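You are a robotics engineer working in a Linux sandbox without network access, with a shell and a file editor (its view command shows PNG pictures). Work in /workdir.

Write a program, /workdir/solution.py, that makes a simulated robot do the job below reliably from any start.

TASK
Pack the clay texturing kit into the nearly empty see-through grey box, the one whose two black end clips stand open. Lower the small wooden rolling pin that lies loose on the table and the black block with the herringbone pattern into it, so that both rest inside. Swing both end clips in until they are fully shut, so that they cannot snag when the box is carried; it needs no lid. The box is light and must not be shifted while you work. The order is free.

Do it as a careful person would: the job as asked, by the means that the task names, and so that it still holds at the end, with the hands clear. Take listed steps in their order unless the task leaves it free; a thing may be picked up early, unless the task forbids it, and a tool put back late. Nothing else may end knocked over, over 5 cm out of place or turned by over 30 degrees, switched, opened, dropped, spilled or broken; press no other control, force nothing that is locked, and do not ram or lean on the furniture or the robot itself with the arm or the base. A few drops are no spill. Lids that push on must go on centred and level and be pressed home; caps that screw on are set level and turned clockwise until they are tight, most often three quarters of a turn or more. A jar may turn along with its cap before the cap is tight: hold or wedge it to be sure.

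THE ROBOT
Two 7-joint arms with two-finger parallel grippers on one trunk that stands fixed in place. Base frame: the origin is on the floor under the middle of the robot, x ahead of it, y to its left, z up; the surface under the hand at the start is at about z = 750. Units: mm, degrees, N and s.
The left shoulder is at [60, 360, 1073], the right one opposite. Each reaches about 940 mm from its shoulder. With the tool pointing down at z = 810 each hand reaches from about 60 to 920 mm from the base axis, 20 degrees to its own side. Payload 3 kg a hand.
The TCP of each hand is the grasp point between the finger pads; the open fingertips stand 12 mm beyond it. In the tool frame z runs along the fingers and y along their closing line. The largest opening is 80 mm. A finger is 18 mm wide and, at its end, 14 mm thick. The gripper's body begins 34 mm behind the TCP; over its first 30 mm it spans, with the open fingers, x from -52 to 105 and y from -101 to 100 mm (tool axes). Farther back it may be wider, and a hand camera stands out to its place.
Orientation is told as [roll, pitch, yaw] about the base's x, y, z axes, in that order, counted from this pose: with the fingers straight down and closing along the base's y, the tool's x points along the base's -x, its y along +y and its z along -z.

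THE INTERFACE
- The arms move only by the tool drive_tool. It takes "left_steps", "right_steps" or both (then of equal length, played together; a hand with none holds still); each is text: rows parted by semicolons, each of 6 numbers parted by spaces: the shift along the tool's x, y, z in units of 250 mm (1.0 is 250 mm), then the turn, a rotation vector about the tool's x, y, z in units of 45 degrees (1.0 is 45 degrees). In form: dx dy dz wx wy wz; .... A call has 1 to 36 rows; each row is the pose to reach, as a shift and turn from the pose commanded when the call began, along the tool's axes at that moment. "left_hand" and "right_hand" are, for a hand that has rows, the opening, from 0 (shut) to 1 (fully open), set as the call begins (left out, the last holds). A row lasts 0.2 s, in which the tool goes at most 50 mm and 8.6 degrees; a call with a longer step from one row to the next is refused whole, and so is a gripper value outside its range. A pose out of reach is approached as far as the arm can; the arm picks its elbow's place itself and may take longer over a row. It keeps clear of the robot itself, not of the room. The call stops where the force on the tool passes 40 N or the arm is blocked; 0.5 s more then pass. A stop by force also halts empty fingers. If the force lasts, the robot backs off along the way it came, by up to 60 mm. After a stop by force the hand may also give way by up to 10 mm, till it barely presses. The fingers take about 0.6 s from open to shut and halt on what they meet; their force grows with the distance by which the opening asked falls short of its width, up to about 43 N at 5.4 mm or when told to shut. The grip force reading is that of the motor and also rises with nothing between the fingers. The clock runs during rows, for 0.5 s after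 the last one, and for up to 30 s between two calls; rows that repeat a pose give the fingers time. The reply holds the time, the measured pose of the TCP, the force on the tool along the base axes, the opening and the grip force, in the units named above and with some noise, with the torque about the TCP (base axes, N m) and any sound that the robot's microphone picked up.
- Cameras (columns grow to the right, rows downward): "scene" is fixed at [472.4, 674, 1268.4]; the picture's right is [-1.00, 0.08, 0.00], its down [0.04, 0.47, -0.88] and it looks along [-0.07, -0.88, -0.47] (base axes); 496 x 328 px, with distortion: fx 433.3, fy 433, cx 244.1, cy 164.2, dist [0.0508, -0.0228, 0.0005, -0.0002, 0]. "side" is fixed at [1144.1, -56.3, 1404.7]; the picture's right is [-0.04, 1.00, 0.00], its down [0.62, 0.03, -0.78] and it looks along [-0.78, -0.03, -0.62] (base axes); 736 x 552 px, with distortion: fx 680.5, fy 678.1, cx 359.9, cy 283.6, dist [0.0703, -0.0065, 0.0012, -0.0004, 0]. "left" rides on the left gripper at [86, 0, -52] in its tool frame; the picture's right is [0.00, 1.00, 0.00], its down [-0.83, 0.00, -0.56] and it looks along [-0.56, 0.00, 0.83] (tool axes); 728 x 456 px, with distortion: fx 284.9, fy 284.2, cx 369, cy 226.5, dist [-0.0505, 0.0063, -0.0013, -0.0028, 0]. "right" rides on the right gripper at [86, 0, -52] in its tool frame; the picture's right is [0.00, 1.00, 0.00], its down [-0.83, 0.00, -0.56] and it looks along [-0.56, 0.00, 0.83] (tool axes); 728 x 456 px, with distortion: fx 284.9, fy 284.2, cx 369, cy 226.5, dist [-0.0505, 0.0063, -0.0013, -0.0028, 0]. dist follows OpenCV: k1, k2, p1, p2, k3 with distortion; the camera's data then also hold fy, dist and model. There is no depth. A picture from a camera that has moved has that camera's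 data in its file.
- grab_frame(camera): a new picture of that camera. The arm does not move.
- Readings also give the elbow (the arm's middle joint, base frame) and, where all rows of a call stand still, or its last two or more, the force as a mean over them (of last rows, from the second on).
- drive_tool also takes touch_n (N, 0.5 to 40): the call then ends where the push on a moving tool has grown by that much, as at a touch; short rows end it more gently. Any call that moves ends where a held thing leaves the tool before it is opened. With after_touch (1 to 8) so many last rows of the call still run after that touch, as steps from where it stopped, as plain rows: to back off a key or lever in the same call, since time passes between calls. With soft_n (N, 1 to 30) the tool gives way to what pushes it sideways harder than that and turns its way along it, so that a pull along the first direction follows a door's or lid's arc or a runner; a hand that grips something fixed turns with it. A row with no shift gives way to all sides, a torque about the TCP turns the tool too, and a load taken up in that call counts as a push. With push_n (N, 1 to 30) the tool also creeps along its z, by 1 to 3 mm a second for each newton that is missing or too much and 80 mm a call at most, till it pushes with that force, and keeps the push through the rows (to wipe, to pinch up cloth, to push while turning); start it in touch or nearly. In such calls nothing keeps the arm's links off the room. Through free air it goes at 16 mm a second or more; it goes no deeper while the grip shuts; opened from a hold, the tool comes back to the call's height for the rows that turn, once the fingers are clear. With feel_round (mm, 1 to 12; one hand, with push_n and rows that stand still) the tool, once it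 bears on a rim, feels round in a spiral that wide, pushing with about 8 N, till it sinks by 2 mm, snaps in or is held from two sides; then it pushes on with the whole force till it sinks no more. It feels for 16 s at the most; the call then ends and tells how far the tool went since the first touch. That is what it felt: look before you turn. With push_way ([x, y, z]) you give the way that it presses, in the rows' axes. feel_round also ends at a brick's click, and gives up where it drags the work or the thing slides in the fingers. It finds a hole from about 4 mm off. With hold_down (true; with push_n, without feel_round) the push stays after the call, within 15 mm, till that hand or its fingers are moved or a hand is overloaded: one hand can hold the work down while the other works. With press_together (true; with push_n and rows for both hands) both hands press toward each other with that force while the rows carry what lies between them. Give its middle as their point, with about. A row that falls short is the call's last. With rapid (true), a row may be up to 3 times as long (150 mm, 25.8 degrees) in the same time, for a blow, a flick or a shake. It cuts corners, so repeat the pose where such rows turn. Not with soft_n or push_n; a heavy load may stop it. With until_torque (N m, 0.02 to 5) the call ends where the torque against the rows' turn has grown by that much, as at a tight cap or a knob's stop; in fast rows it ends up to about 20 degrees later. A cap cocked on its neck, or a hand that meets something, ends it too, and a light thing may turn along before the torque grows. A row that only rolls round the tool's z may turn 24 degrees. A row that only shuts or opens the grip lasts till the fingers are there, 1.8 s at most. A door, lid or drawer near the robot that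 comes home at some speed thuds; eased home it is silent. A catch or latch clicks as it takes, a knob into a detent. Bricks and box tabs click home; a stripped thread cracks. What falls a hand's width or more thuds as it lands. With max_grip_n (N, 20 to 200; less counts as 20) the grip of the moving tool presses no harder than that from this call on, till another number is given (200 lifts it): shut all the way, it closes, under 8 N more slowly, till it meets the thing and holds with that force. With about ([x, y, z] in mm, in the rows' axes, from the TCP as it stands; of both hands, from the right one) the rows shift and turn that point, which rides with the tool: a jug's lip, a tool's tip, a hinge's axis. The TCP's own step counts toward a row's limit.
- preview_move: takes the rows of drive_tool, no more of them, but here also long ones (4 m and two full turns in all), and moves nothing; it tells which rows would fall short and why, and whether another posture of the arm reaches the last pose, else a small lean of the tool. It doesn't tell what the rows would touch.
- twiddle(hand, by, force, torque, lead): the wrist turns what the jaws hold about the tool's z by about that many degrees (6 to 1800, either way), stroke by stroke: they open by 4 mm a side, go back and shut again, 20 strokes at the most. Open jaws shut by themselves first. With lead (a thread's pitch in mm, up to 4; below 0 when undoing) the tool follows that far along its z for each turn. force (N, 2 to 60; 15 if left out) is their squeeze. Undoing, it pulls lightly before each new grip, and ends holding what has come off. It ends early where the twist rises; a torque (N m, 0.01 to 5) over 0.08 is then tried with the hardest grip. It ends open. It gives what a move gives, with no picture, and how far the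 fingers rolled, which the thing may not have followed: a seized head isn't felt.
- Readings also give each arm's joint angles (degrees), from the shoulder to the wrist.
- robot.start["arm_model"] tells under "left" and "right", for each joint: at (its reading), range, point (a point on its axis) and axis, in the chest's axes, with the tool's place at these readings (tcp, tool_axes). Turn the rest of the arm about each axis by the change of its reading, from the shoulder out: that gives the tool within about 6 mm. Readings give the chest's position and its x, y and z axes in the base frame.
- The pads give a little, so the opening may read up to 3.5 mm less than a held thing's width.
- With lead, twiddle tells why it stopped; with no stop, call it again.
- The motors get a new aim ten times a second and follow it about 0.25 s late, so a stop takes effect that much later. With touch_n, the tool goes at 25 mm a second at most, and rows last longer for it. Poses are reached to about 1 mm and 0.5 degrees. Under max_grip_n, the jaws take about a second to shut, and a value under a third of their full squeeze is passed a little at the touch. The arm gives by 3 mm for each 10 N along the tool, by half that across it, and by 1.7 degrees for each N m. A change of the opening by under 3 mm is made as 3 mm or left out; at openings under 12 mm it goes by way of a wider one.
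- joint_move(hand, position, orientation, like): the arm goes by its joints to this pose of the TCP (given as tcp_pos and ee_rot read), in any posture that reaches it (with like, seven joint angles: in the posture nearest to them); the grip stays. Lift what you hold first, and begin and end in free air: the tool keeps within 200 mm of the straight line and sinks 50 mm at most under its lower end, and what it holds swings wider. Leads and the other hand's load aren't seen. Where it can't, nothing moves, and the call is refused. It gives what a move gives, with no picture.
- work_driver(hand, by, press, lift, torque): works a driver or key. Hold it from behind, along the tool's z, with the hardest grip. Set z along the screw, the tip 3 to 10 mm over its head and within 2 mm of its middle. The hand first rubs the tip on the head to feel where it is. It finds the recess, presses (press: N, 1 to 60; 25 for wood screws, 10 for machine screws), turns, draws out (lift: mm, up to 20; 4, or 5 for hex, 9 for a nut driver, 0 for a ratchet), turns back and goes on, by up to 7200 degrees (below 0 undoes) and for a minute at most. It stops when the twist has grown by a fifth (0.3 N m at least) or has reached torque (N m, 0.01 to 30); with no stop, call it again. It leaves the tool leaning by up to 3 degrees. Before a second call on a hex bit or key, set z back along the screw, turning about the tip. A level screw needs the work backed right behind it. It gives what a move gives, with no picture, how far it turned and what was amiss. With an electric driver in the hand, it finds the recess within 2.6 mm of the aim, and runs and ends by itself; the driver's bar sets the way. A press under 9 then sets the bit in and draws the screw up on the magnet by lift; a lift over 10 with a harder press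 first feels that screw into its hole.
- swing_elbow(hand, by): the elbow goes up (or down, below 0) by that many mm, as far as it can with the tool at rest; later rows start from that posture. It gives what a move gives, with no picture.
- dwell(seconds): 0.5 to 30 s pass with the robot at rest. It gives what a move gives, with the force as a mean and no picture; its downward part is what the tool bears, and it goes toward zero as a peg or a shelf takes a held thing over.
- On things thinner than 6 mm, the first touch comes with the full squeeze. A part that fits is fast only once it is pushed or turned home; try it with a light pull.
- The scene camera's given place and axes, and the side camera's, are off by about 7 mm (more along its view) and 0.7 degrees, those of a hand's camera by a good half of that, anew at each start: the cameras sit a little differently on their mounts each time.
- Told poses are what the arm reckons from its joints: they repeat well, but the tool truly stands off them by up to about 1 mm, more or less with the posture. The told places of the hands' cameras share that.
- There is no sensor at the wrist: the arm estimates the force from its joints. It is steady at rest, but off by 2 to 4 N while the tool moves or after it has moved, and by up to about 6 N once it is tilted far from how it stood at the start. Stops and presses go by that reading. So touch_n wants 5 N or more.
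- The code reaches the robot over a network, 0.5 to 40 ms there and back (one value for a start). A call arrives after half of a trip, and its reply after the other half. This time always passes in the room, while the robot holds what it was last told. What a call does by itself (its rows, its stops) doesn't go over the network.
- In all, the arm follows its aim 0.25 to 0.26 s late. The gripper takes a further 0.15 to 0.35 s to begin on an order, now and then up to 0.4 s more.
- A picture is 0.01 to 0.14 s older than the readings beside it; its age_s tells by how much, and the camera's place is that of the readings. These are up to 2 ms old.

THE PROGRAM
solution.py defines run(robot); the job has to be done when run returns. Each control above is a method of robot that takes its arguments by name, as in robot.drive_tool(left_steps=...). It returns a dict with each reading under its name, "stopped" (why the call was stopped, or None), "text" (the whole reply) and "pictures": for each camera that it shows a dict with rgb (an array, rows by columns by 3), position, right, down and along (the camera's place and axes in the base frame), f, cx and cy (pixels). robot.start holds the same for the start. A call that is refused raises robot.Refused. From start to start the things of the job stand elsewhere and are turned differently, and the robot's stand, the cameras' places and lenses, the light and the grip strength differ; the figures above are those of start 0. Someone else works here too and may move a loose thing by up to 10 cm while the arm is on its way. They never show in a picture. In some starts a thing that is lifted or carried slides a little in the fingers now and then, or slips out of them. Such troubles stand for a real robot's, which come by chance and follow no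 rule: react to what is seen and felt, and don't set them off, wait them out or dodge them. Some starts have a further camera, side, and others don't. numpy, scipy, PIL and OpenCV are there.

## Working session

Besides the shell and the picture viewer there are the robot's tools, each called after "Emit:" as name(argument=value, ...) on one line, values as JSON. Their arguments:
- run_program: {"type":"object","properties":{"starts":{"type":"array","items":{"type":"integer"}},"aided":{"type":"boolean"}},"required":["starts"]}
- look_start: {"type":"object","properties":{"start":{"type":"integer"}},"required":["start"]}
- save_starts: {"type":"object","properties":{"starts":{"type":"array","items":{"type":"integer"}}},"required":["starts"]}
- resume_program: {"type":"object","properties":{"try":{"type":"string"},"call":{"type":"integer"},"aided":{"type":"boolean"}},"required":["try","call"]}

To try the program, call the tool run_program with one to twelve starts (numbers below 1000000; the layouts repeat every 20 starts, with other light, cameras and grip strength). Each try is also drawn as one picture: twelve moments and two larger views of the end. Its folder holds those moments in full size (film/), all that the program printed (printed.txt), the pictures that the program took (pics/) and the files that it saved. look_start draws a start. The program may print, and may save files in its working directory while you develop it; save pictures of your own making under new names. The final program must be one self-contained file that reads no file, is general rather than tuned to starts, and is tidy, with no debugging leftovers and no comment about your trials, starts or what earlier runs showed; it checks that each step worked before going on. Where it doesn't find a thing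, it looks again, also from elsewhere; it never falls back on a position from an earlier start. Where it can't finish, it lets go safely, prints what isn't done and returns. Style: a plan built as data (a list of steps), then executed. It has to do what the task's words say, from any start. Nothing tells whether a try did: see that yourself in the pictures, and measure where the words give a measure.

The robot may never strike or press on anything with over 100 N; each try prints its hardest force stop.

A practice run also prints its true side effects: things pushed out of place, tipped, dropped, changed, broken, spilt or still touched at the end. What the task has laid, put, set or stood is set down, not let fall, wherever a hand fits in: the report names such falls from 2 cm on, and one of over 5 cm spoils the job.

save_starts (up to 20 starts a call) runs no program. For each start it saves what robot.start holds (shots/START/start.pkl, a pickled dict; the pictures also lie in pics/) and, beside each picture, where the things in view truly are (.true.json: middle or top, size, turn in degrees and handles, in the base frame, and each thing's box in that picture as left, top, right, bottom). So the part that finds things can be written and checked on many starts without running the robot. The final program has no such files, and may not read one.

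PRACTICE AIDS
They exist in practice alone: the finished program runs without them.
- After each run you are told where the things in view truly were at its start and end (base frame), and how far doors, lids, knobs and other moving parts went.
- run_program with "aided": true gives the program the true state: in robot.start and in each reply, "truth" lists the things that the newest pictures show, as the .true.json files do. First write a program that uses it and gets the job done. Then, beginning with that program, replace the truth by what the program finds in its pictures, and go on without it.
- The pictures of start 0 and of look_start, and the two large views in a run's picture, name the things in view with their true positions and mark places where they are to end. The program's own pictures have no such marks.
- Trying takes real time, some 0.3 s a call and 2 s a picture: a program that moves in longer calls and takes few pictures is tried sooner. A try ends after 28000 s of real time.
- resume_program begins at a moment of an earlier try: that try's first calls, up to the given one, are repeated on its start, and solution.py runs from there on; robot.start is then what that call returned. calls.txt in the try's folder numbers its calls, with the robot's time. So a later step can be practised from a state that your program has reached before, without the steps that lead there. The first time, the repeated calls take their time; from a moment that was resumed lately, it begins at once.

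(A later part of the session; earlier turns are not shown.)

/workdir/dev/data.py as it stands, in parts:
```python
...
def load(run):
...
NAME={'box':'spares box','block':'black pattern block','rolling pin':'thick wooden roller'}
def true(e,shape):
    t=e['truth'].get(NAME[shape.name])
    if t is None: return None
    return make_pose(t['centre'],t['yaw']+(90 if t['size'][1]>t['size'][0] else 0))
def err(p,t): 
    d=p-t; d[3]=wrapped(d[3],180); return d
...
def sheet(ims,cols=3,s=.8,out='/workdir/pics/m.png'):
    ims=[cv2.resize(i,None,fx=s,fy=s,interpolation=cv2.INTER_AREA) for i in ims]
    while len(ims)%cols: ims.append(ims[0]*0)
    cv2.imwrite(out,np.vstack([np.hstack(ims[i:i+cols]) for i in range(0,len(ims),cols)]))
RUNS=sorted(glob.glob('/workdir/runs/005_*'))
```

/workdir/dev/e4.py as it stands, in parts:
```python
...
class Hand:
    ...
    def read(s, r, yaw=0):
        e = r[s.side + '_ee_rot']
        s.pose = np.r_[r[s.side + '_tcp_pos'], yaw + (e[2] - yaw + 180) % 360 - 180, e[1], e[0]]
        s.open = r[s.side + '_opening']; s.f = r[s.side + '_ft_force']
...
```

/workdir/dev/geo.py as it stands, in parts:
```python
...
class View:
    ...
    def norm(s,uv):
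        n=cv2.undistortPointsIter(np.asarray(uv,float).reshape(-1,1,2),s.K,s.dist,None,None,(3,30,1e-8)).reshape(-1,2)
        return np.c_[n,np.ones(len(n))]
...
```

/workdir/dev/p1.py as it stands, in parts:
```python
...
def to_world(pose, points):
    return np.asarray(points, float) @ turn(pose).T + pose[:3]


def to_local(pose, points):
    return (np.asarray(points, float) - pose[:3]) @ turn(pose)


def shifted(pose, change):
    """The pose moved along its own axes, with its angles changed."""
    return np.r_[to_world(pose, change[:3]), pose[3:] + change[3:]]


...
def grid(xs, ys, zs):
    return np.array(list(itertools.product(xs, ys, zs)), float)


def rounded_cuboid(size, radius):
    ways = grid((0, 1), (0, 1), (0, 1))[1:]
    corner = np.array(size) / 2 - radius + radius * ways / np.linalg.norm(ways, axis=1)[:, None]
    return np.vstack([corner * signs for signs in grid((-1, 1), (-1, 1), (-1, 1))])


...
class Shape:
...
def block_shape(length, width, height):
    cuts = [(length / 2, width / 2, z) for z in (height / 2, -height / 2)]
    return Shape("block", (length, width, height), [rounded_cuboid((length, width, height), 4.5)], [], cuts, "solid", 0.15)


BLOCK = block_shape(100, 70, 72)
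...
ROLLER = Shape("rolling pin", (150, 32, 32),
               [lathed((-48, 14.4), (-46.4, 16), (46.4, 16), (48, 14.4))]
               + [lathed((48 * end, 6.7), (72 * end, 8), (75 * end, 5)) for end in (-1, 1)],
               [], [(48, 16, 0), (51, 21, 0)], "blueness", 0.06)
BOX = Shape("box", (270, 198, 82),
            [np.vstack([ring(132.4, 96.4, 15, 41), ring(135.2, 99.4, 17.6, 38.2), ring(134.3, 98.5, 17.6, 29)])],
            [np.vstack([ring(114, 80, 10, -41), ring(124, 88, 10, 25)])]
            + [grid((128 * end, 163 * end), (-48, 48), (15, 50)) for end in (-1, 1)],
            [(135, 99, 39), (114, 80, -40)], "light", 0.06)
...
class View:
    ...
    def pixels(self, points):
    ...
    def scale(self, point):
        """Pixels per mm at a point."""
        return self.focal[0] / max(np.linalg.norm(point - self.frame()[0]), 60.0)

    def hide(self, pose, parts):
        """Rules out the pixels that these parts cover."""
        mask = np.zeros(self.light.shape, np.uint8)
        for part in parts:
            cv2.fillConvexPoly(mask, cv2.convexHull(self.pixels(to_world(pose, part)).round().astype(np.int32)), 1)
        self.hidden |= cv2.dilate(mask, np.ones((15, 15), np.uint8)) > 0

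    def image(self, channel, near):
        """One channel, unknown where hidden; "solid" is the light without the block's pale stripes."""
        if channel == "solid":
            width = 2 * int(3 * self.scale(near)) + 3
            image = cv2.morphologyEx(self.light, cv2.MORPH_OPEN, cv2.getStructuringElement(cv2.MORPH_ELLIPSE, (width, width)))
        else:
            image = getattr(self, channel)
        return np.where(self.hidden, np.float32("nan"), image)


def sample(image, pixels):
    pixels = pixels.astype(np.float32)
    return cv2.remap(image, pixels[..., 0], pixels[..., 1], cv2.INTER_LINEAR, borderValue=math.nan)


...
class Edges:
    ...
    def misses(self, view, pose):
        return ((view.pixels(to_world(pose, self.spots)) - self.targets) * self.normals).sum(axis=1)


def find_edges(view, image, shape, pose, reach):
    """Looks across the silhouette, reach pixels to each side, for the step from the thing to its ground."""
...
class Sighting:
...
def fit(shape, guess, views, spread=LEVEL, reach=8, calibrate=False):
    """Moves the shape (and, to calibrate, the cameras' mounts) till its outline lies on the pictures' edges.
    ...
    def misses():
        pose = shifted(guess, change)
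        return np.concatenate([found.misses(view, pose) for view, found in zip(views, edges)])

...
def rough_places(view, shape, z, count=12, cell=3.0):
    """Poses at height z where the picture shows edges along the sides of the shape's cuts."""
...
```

View /workdir/pics/m.png

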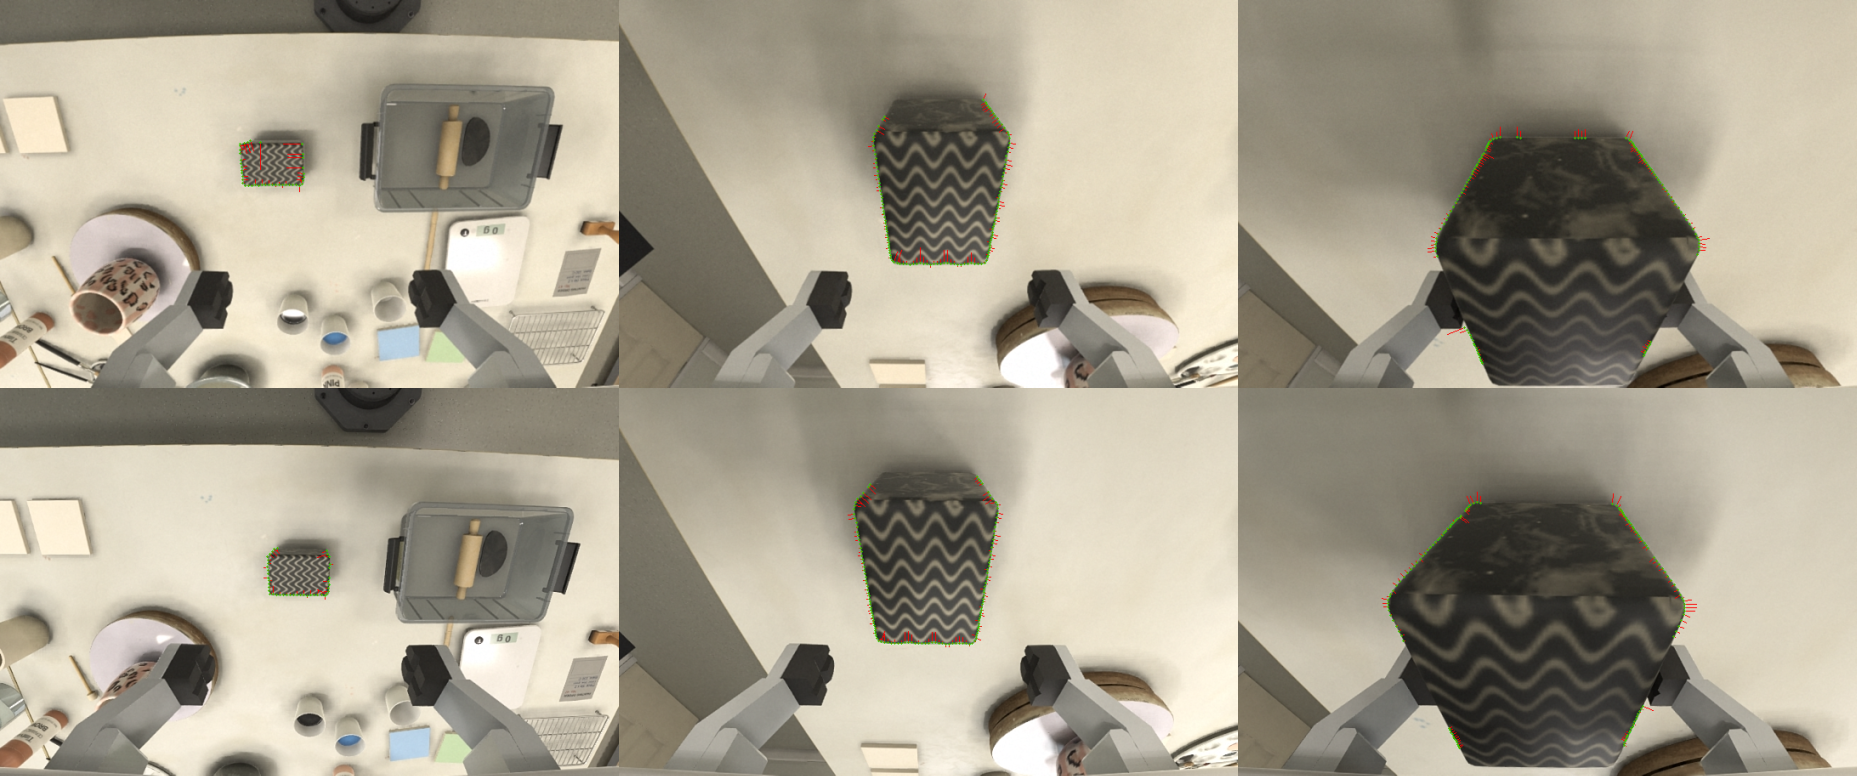

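```bash
cd /workdir/dev && python - <<'E'
s=open('p1.py').read()
s=s.replace('''    return Shape("block", (length, width, height), [rounded_cuboid((length, width, height), 4.5)], [], cuts, "solid", 0.15)''','''    return Shape("block", (length, width, height), [rounded_cuboid((length, width, height - 1), 4.5)], [], cuts, "solid", 0.07)''')
s+='''

def level_on(view, channel, pose, points):
    """The median of a channel over points in a thing's frame; not a number if most are out of sight."""
    values = sample(view.image(channel, pose[:3]), view.pixels(to_world(pose, points))[None])
    return np.nanmedian(values) if np.isfinite(values).mean() > 0.3 else math.nan


def clips_stand_open(view, box):
    """Whether something black stands out from each end of the box that is in sight."""
    shades = [level_on(view, "light", box, grid(end * np.array([148, 152, 156]), range(-32, 33, 4), (37,)))
              / level_on(view, "light", box, grid(end * np.array([148, 152, 156]), (-80, -70, -60, 60, 70, 80), (37,))) for end in (-1, 1)]
    return shades


def stripiness(view, block):
    top = grid(range(-30, 31, 2), range(-28, 29, 2), (36,))
    return level_on(view, "light", block, top) / level_on(view, "solid", block, top)


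def clip_reach(view, box, end):
    """How far a clip's outer edge stands from the box's middle, in a picture from straight above it."""
    outs = np.arange(134, 176, 0.5)
    lines = view.pixels(to_world(box, grid(end * outs, range(-30, 31, 3), (41,)))).reshape(len(outs), -1, 2)
    profile = np.median(sample(view.image("light", box[:3]), lines), axis=1)
    rise = np.nan_to_num(profile[6:] / profile[:-6])
    strong = np.flatnonzero(rise > max(1.3, rise.max() ** 0.7))
    return outs[3:-3][strong[strong > strong[-1] - 8]].mean() if len(strong) else math.nan
'''
open('p1.py','w').write(s)
E
cat > t7.py <<'E'
from data import *
import collections
M=pickle.load(open('mounts.pkl','rb'))
A=collections.defaultdict(list)
for r in RUNS:
    L,m=load(r)
    for k in m: m[k][:]=M[r][k]
    for e in L:
        v=e['view']; t=true(e,BOX); tag=e['tag']
        held=None
        if tag in('over','inside','lifted') and e['open']>20:
            held=ROLLER if e['open']<40 else BLOCK
            h=true(e,held); tt=e['truth'][NAME[held.name]]
            g=shifted(e['pose'],np.r_[-30,0,-6,0,0,0] if held is ROLLER else np.r_[0,0,-22,0,0,0])
            f=fit(held,g,[v],(8,1.5,6,1,8,.01),reach=8)
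            A[tag+' '+held.name].append(np.r_[to_local(e['pose'],f.pose[:3])-to_local(e['pose'],h[:3]),abs(f.pose[4])-(tt.get('tilt') or 0),f.match,f.share])
            v.hide(f.pose,held.parts)
        if t is not None and tag in('over','check','clip hover','clip done','final','left'):
            f=fit(BOX,t+[2,-2,0,.5,0,0],[v],reach=8)
            A[tag+' box '+(held.name if held else '')+e['side']].append(np.r_[err(f.pose,t)[[0,1,3]],f.match,f.share])
        if tag.startswith('clip'):
            end=1 if to_local(t,e['pose'][:3])[0]>0 else -1
            A[tag+' reach'].append([clip_reach(v,t,end)])
        if tag in('survey','box','final') and t is not None: A[tag+' clips'].append(clips_stand_open(v,t))
        if tag in('survey','find','hover','check','final') and true(e,BLOCK) is not None: A[tag+' stripes'].append([stripiness(v,true(e,BLOCK))])
        if tag in ('check','final'):
            for sh in (ROLLER,BLOCK):
                h=true(e,sh)
                if h is None or abs(to_local(t,h[:3])[0])>130: continue
                C=rough_places(v,sh,750+sh.size[2]/2); F=[fit(sh,c,[v],(30,30,5,15,.01,.01),reach=10) for c in C]
                f=max([f for f in F if f.share>.5],key=lambda f:f.match); A['inbox '+sh.name].append(np.r_[err(f.pose,h)[:4],f.match,f.share])
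for k in sorted(A):
    a=np.array(A[k],float); print('%-28s'%k,len(a),'min',np.nanmin(a,0),'max',np.nanmax(a,0),'nan',np.isnan(a).sum())
E
time python t7.py
```

```text
box clips                    47 min [0.19 0.2 ] max [0.36 0.62] nan 0
check box right              12 min [-1.26 -1.87 -0.22  0.87  0.89] max [0.73 1.76 0.19 0.93 1.  ] nan 0
check stripes                12 min [1.14] max [1.18] nan 0
clip done box left           6 min [-1.17 -1.85 -0.12  0.88  0.64] max [ 1.32 -0.4   0.17  0.93  0.69] nan 0
clip done box right          6 min [-1.41 -1.02 -0.41  0.82  0.63] max [0.94 2.37 0.06 0.88 0.68] nan 0
clip done reach              12 min [141.75] max [144.75] nan 0
clip hover box left          6 min [-1.3  -1.79 -0.14  0.88  0.64] max [ 1.07 -0.49  0.21  0.92  0.68] nan 0
clip hover box right         6 min [-1.43 -0.87 -0.46  0.8   0.63] max [0.76 2.71 0.1  0.89 0.68] nan 0
clip hover reach             12 min [159.5] max [162.] nan 0
clip mid reach               12 min [149.5] max [151.75] nan 9
clip near reach              12 min [135.5] max [161.] nan 4
final box right              6 min [-1.13 -1.58 -0.24  0.87  0.86] max [0.8  1.84 0.16 0.91 1.  ] nan 0
final clips                  6 min [0.98 0.8 ] max [1.   1.07] nan 0
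final stripes                6 min [1.15] max [1.17] nan 0
find stripes                 13 min [1.14] max [1.27] nan 1
hover stripes                15 min [1.17] max [1.27] nan 0
inbox block                  12 min [-29.29 -28.95  -7.01  -0.23   0.47   1.  ] max [ 4.64 18.15 -2.91  1.47  0.61  1.  ] nan 0
inbox rolling pin            18 min [-1.01 -2.3  -1.6  -0.58  1.    1.  ] max [1.16 2.52 0.64 0.45 1.   1.  ] nan 0
inside block                 6 min [-0.33 -0.46 -1.72  0.68  0.69  0.54] max [ 1.69  2.   -0.33  1.43  0.82  0.59] nan 0
inside rolling pin           6 min [-1.4  -0.25 -0.18 -1.8   0.96  0.42] max [0.55 1.77 0.57 0.46 1.   0.63] nan 0
left box right               12 min [-0.85 -1.66 -0.27  0.76  0.32] max [1.11 2.   0.22 1.   0.81] nan 0
lifted block                 6 min [-0.84 -1.65 -1.45  0.45  0.93  0.53] max [ 1.61  1.33 -0.44  0.74  1.    0.57] nan 0
lifted rolling pin           6 min [-1.59 -0.84 -0.24 -0.95  0.94  0.43] max [0.63 1.69 0.44 0.48 0.97 0.59] nan 0
over block                   6 min [-0.14 -0.92 -1.56 -0.26  0.75  0.53] max [ 1.22  1.93 -0.28  0.86  0.83  0.58] nan 0
over box blockright          6 min [-0.72 -1.14 -0.15  0.88  0.16] max [1.09 1.77 0.25 1.   0.63] nan 0
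over box right               1 min [ 0.53  1.   -0.06  0.93  0.45] max [ 0.53  1.   -0.06  0.93  0.45] nan 0
over box rolling pinright    6 min [-0.99 -2.98 -0.25  0.76  0.18] max [1.29 2.05 0.26 1.   0.19] nan 0
over rolling pin             6 min [-1.41 -1.1  -0.43 -1.92  0.97  0.42] max [0.29 2.25 0.99 0.28 1.   0.63] nan 0
survey clips                 12 min [0.15 0.21] max [0.53 0.47] nan 0
survey stripes               12 min [1.07] max [1.18] nan 1
real	0m16.373s
user	0m16.010s
sys	0m0.449s
```

```bash
cd /workdir/dev && cat > t5.py <<'E'
from data import *
M=pickle.load(open('mounts.pkl','rb'))
ims=[]
for r in RUNS:
    L,m=load(r)
    for k in m: m[k][:]=M[r][k]
    for e in L[-1:]:
        v=e['view']; t=true(e,BLOCK); f=fit(BLOCK,t,[v],(30,30,5,15,.01,.01),reach=10); I=v.image('solid',f.pose[:3])
        d=find_edges(v,I,BLOCK,f.pose,3); ms=d.misses(v,f.pose); print(f.match,err(f.pose,t),d.looked,len(ms))
        im=cv2.cvtColor(np.nan_to_num(I).clip(0,255).astype(np.uint8),cv2.COLOR_GRAY2BGR); c=v.pixels(t[:3]).astype(int); sl=np.s_[c[1]-90:c[1]+90,c[0]-100:c[0]+100]
        im=cv2.resize(im[sl],None,fx=2,fy=2)
        for q in d.targets: cv2.circle(im,tuple(((q-c+[100,90])*2).astype(int).tolist()),1,(0,255,0))
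        ims+=[cv2.resize(e['rgb'][:,:,::-1][sl],None,fx=2,fy=2),im]
sheet(ims,4,1)
E
python t5.py
```

```text
0.5681818181818182 [ 0.15 -0.93 -2.84 -0.2  -0.    0.  ] 88 57
0.5909090909090909 [ 1.73  0.22 -3.    0.15 -0.   -0.  ] 88 57
0.5056179775280899 [ 3.25 -1.8  -2.74 -0.21 -0.   -0.  ] 89 47
0.47674418604651164 [ 4.35  0.73 -4.46 -0.23 -0.   -0.  ] 86 48
0.5 [ 2.49  1.59 -2.76 -0.19 -0.   -0.  ] 90 51
0.45977011494252873 [ 3.39  0.16 -4.17 -0.02 -0.   -0.  ] 87 49
```

View /workdir/pics/m.png

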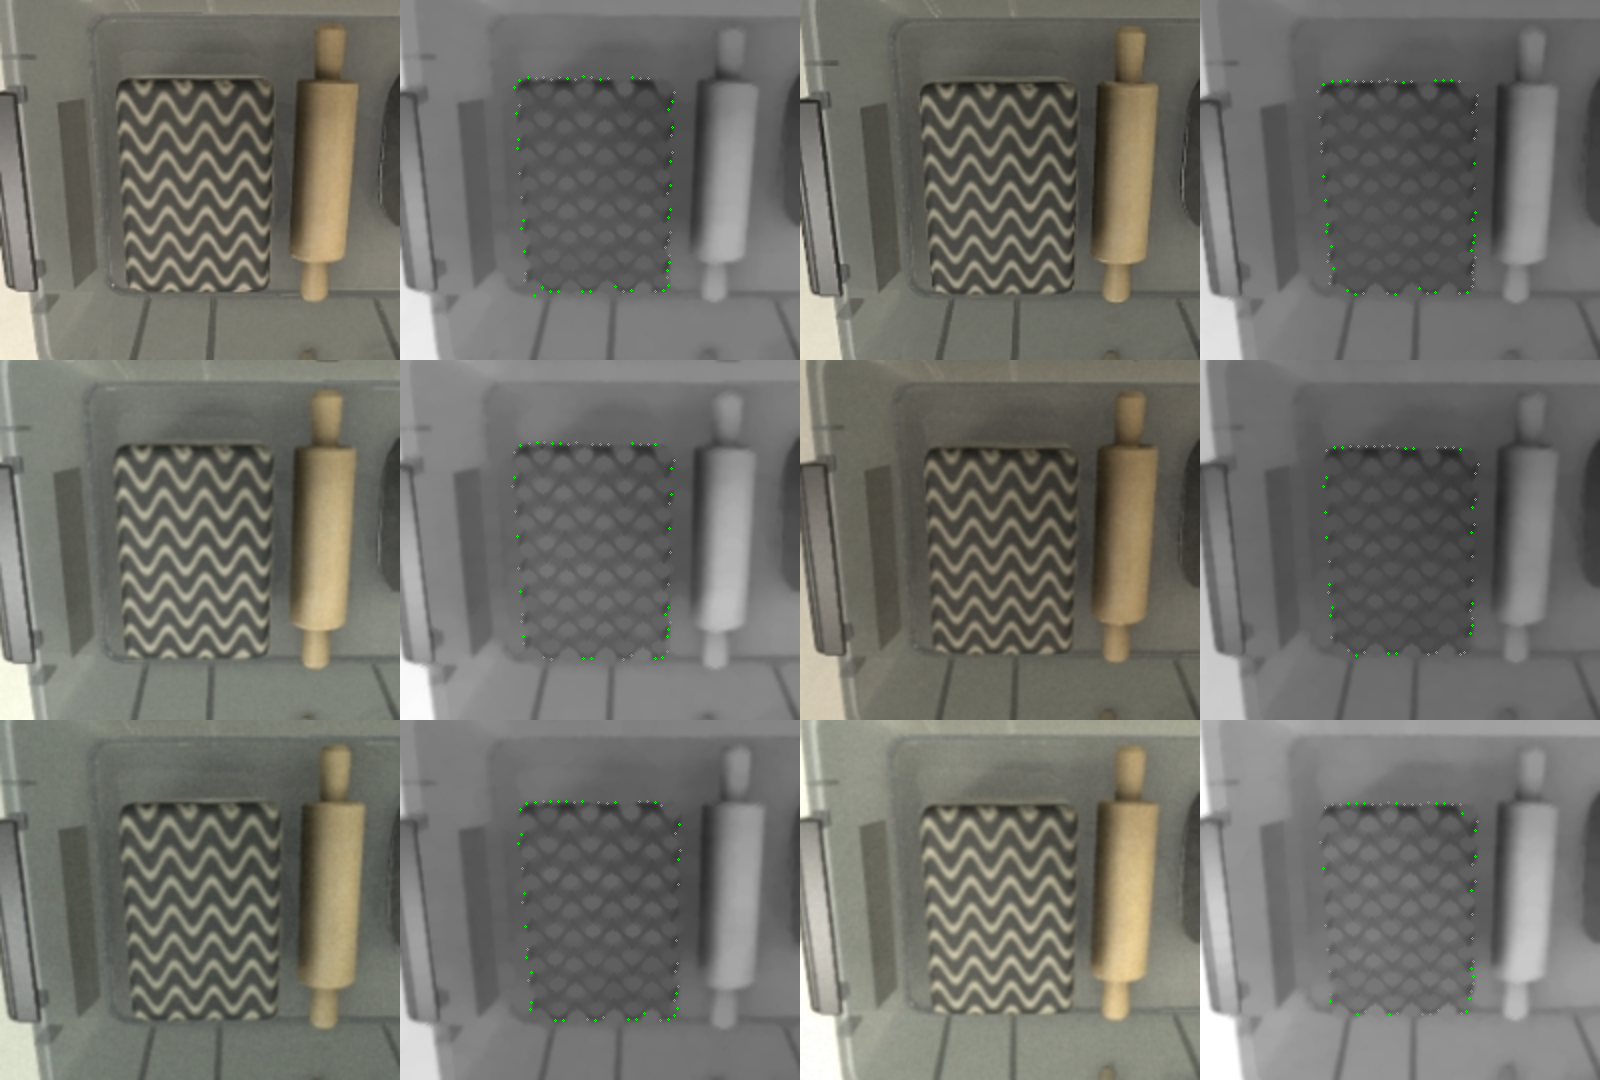

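```bash
cd /workdir/dev && sed -i 's/width = 2 \* int(3 \* self.scale(near)) + 3/width = 2 * int(KK[0] * self.scale(near)) + 3/; s/^LEVEL = /KK=[3]\nLEVEL = /' p1.py && cat > t8.py <<'E'
from data import *
import collections
M=pickle.load(open('mounts.pkl','rb'))
D=[]
for r in RUNS:
    L,m=load(r)
    for k in m: m[k][:]=M[r][k]
    D+=L
for kk in (4.5,6,8):
  KK[0]=kk
  A=collections.defaultdict(list)
  for e in D:
    v=e['view']; t=true(e,BOX); tag=e['tag']; h=true(e,BLOCK)
    if h is None: continue
    if tag in ('survey','check','final'):
        ins=abs(to_local(t,h[:3])[0])<130
        C=rough_places(v,BLOCK,786); F=[fit(BLOCK,c,[v],(30,30,5,15,.01,.01),reach=10) for c in C]
        G=[f for f in F if np.linalg.norm(f.pose[:3]-h[:3])<15]; B=[f for f in F if np.linalg.norm(f.pose[:3]-h[:3])>30 and f.share>.5]
        f=max(G,key=lambda f:f.match) if G else Sighting(BLOCK,h,0,0)
        A[('inbox' if ins else tag+e['side'])].append(np.r_[err(f.pose,h)[:4],f.match,max([b.match for b in B]+[0]),stripiness(v,h),max([stripiness(v,b.pose) for b in B if b.match>.45]+[0])])
    elif tag in ('hover','at','over','inside') and np.linalg.norm(h[:2]-e['pose'][:2])<20:
        f=fit(BLOCK,h+[2,2,0,1,0,0],[v],(30,30,5,15,.01,.01)); A[tag].append(np.r_[err(f.pose,h)[:4],f.match])
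  print(kk)
  for k in sorted(A):
    a=np.array(A[k],float); print('  %-12s'%k,len(a),'min',np.nanmin(a,0),'max',np.nanmax(a,0))
E
time python t8.py
```

```text
4.5
  at           7 min [-1.7  -2.   -0.86 -0.5   0.73] max [1.42 0.3  0.23 0.19 0.85]
  checkright   6 min [-1.25 -4.27 -2.89 -0.01  0.78  0.37  1.21  0.  ] max [ 1.67 -0.99 -1.12  0.39  0.81  0.47  1.23  0.  ]
  hover        7 min [-1.52 -2.11 -1.99 -0.25  0.83] max [ 1.7   0.55 -0.63  0.3   0.88]
  inbox        12 min [-12.38  -1.08  -7.42 -89.95   0.     0.36   1.23   0.  ] max [ 6.32  6.9   0.   89.89  0.64  0.48  1.26  1.02]
  inside       6 min [-0.76 -0.76 -1.63 -1.18  0.61] max [ 1.68  2.18 -0.3   0.19  0.76]
  over         6 min [-0.43 -1.16 -1.41 -1.82  0.66] max [ 1.17  1.96 -0.41 -0.33  0.76]
  surveyleft   6 min [-1.17 -1.42 -1.63 -1.49  0.    0.41  1.07  0.  ] max [0.96 0.01 0.   0.58 0.97 0.65 1.21 1.08]
  surveyright  6 min [-2.14 -2.23 -3.8  -0.42  0.66  0.38  1.2   0.  ] max [ 1.16  1.18 -0.19  0.57  0.89  0.55  1.27  1.  ]
6
  at           7 min [-1.68 -2.   -0.71 -0.52  0.73] max [1.33 0.29 0.21 0.54 0.82]
  checkright   6 min [-3.87 -4.02 -2.79 -0.02  0.77  0.38  1.22  0.  ] max [1.57 6.04 3.52 2.51 0.82 0.47 1.26 0.  ]
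  hover        7 min [-1.51 -2.09 -2.05 -0.24  0.84] max [ 1.7   0.53 -0.69  0.32  0.88]
  inbox        12 min [-13.81  -0.79  -7.49 -89.98   0.     0.36   1.23   0.  ] max [ 4.97  2.55  0.   89.85  0.6   0.48  1.27  0.  ]
  inside       6 min [-0.81 -0.72 -1.62 -1.13  0.57] max [ 1.65  2.19 -0.27  0.14  0.73]
  over         6 min [-0.41 -1.14 -1.41 -1.6   0.63] max [ 1.15  1.97 -0.46 -0.3   0.74]
  surveyleft   6 min [-0.7  -1.43 -1.66 -1.08  0.    0.41  1.13  0.  ] max [1.09 0.   0.   0.65 0.97 0.65 1.21 1.11]
  surveyright  6 min [-1.91 -1.91 -3.48 -0.24  0.67  0.37  1.25  0.  ] max [0.98 1.09 0.07 0.63 0.91 0.55 1.3  1.  ]
8
  at           7 min [-1.68 -2.   -0.77 -0.48  0.73] max [1.34 0.28 0.04 0.54 0.83]
  checkright   6 min [-1.27 -4.04 -3.09 -0.11  0.78  0.37  1.22  0.  ] max [ 1.59 -0.84 -1.02  0.38  0.82  0.48  1.26  0.  ]
  hover        7 min [-1.51 -2.1  -2.09 -0.23  0.84] max [ 1.7   0.52 -0.71  0.33  0.88]
  inbox        12 min [-10.78  -0.58  -7.63 -89.79   0.     0.38   1.24   0.  ] max [ 5.91 10.89  0.    0.07  0.55  0.44  1.28  0.  ]
  inside       6 min [-0.68 -0.12 -1.66 -0.89  0.53] max [ 1.58  2.2  -0.3   0.16  0.68]
  over         6 min [-0.45 -1.21 -1.45 -2.11  0.57] max [ 1.14  1.96 -0.51 -0.27  0.74]
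  surveyleft   6 min [-0.72 -1.79 -2.2  -1.08  0.    0.43  1.16  0.  ] max [0.07 0.   0.   0.47 0.97 0.65 1.23 1.14]
  surveyright  6 min [-1.92 -1.9  -3.37 -0.16  0.67  0.37  1.25  0.  ] max [0.84 1.05 0.2  0.41 0.88 0.54 1.34 1.  ]
real	0m43.498s
user	0m41.273s
sys	0m2.283s
```

```bash
cd /workdir/dev && python - <<'E'
s=open('p1.py').read()
i=s.index('    def image(self, channel'); j=s.index('def sample(')
s=s[:i]+'''    def image(self, channel, near):
        """One channel, unknown where hidden; in "solid", pale stripes darken the face that bears them."""
        if channel == "solid":
            disc = cv2.getStructuringElement(cv2.MORPH_ELLIPSE, (2 * int(KK[0] * self.scale(near)) + 3,) * 2)
            ground = cv2.morphologyEx(self.light, cv2.MORPH_OPEN, disc)
            image = ground * cv2.morphologyEx(ground / self.light, cv2.MORPH_OPEN, disc)
        else:
            image = getattr(self, channel)
        return np.where(self.hidden, np.float32("nan"), image)


'''+s[j:]
open('p1.py','w').write(s)
E
sed -i 's/(4.5,6,8)/(4.5,6)/' t8.py; python t8.py
```

```text
4.5
  at           7 min [-1.69 -1.97 -0.97 -0.64  0.79] max [1.4  0.32 0.16 0.22 0.91]
  checkright   6 min [-1.28 -4.43 -3.34 -0.07  0.84  0.37  1.83  0.  ] max [ 1.72 -1.35 -1.35  0.39  0.89  0.46  2.    1.02]
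  hover        7 min [-1.53 -2.04 -2.16 -0.24  0.84] max [ 1.69  0.61 -0.77  0.32  0.88]
  inbox        12 min [ 0.75 -1.96 -9.5  -0.56  0.76  0.36  2.05  0.  ] max [ 4.97  1.45 -7.06  0.16  0.94  0.51  2.23  1.84]
  inside       6 min [-0.65 -0.8  -1.01 -0.54  0.79] max [ 1.23  2.25 -0.14  0.15  0.86]
  over         6 min [-0.44 -1.22 -1.41 -0.63  0.74] max [ 1.14  2.01 -0.35 -0.28  0.83]
  surveyleft   6 min [-0.83 -1.97 -1.97 -1.17  0.    0.46  1.23  1.04] max [0.87 0.   0.   0.69 0.97 0.65 1.72 1.47]
  surveyright  6 min [-2.33 -2.02 -3.12 -0.58  0.67  0.37  1.73  0.  ] max [ 0.91  0.98 -0.3   0.61  0.86  0.54  2.09  1.25]
6
  at           7 min [-1.67 -1.98 -0.8  -0.51  0.81] max [1.34 0.3  0.13 0.59 0.9 ]
  checkright   6 min [-1.22 -4.55 -3.41 -0.04  0.84  0.37  2.01  0.  ] max [ 1.74 -1.25 -1.62  0.43  0.92  0.43  2.14  0.  ]
  hover        7 min [-1.51 -1.98 -2.24 -0.25  0.86] max [ 1.7   0.74 -0.8   0.29  0.88]
  inbox        12 min [ 0.93 -1.92 -9.69 -1.11  0.63  0.35  2.16  0.  ] max [ 5.01  1.79 -7.64 -0.04  0.83  0.49  2.31  1.94]
  inside       6 min [-0.73 -0.77 -1.05 -0.47  0.76] max [ 1.21  2.28 -0.16  0.23  0.81]
  over         6 min [-0.45 -1.19 -1.41 -0.83  0.73] max [ 1.11  2.07 -0.07 -0.3   0.83]
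  surveyleft   6 min [-2.51 -2.09 -1.99 -1.77  0.61  0.49  1.4   1.06] max [ 1.04 14.34  1.01  2.35  0.97  0.62  1.72  1.47]
  surveyright  6 min [-2.3  -1.6  -3.89 -0.59  0.68  0.37  1.97  0.  ] max [0.62 0.96 0.12 0.61 0.84 0.54 2.37 1.01]
```

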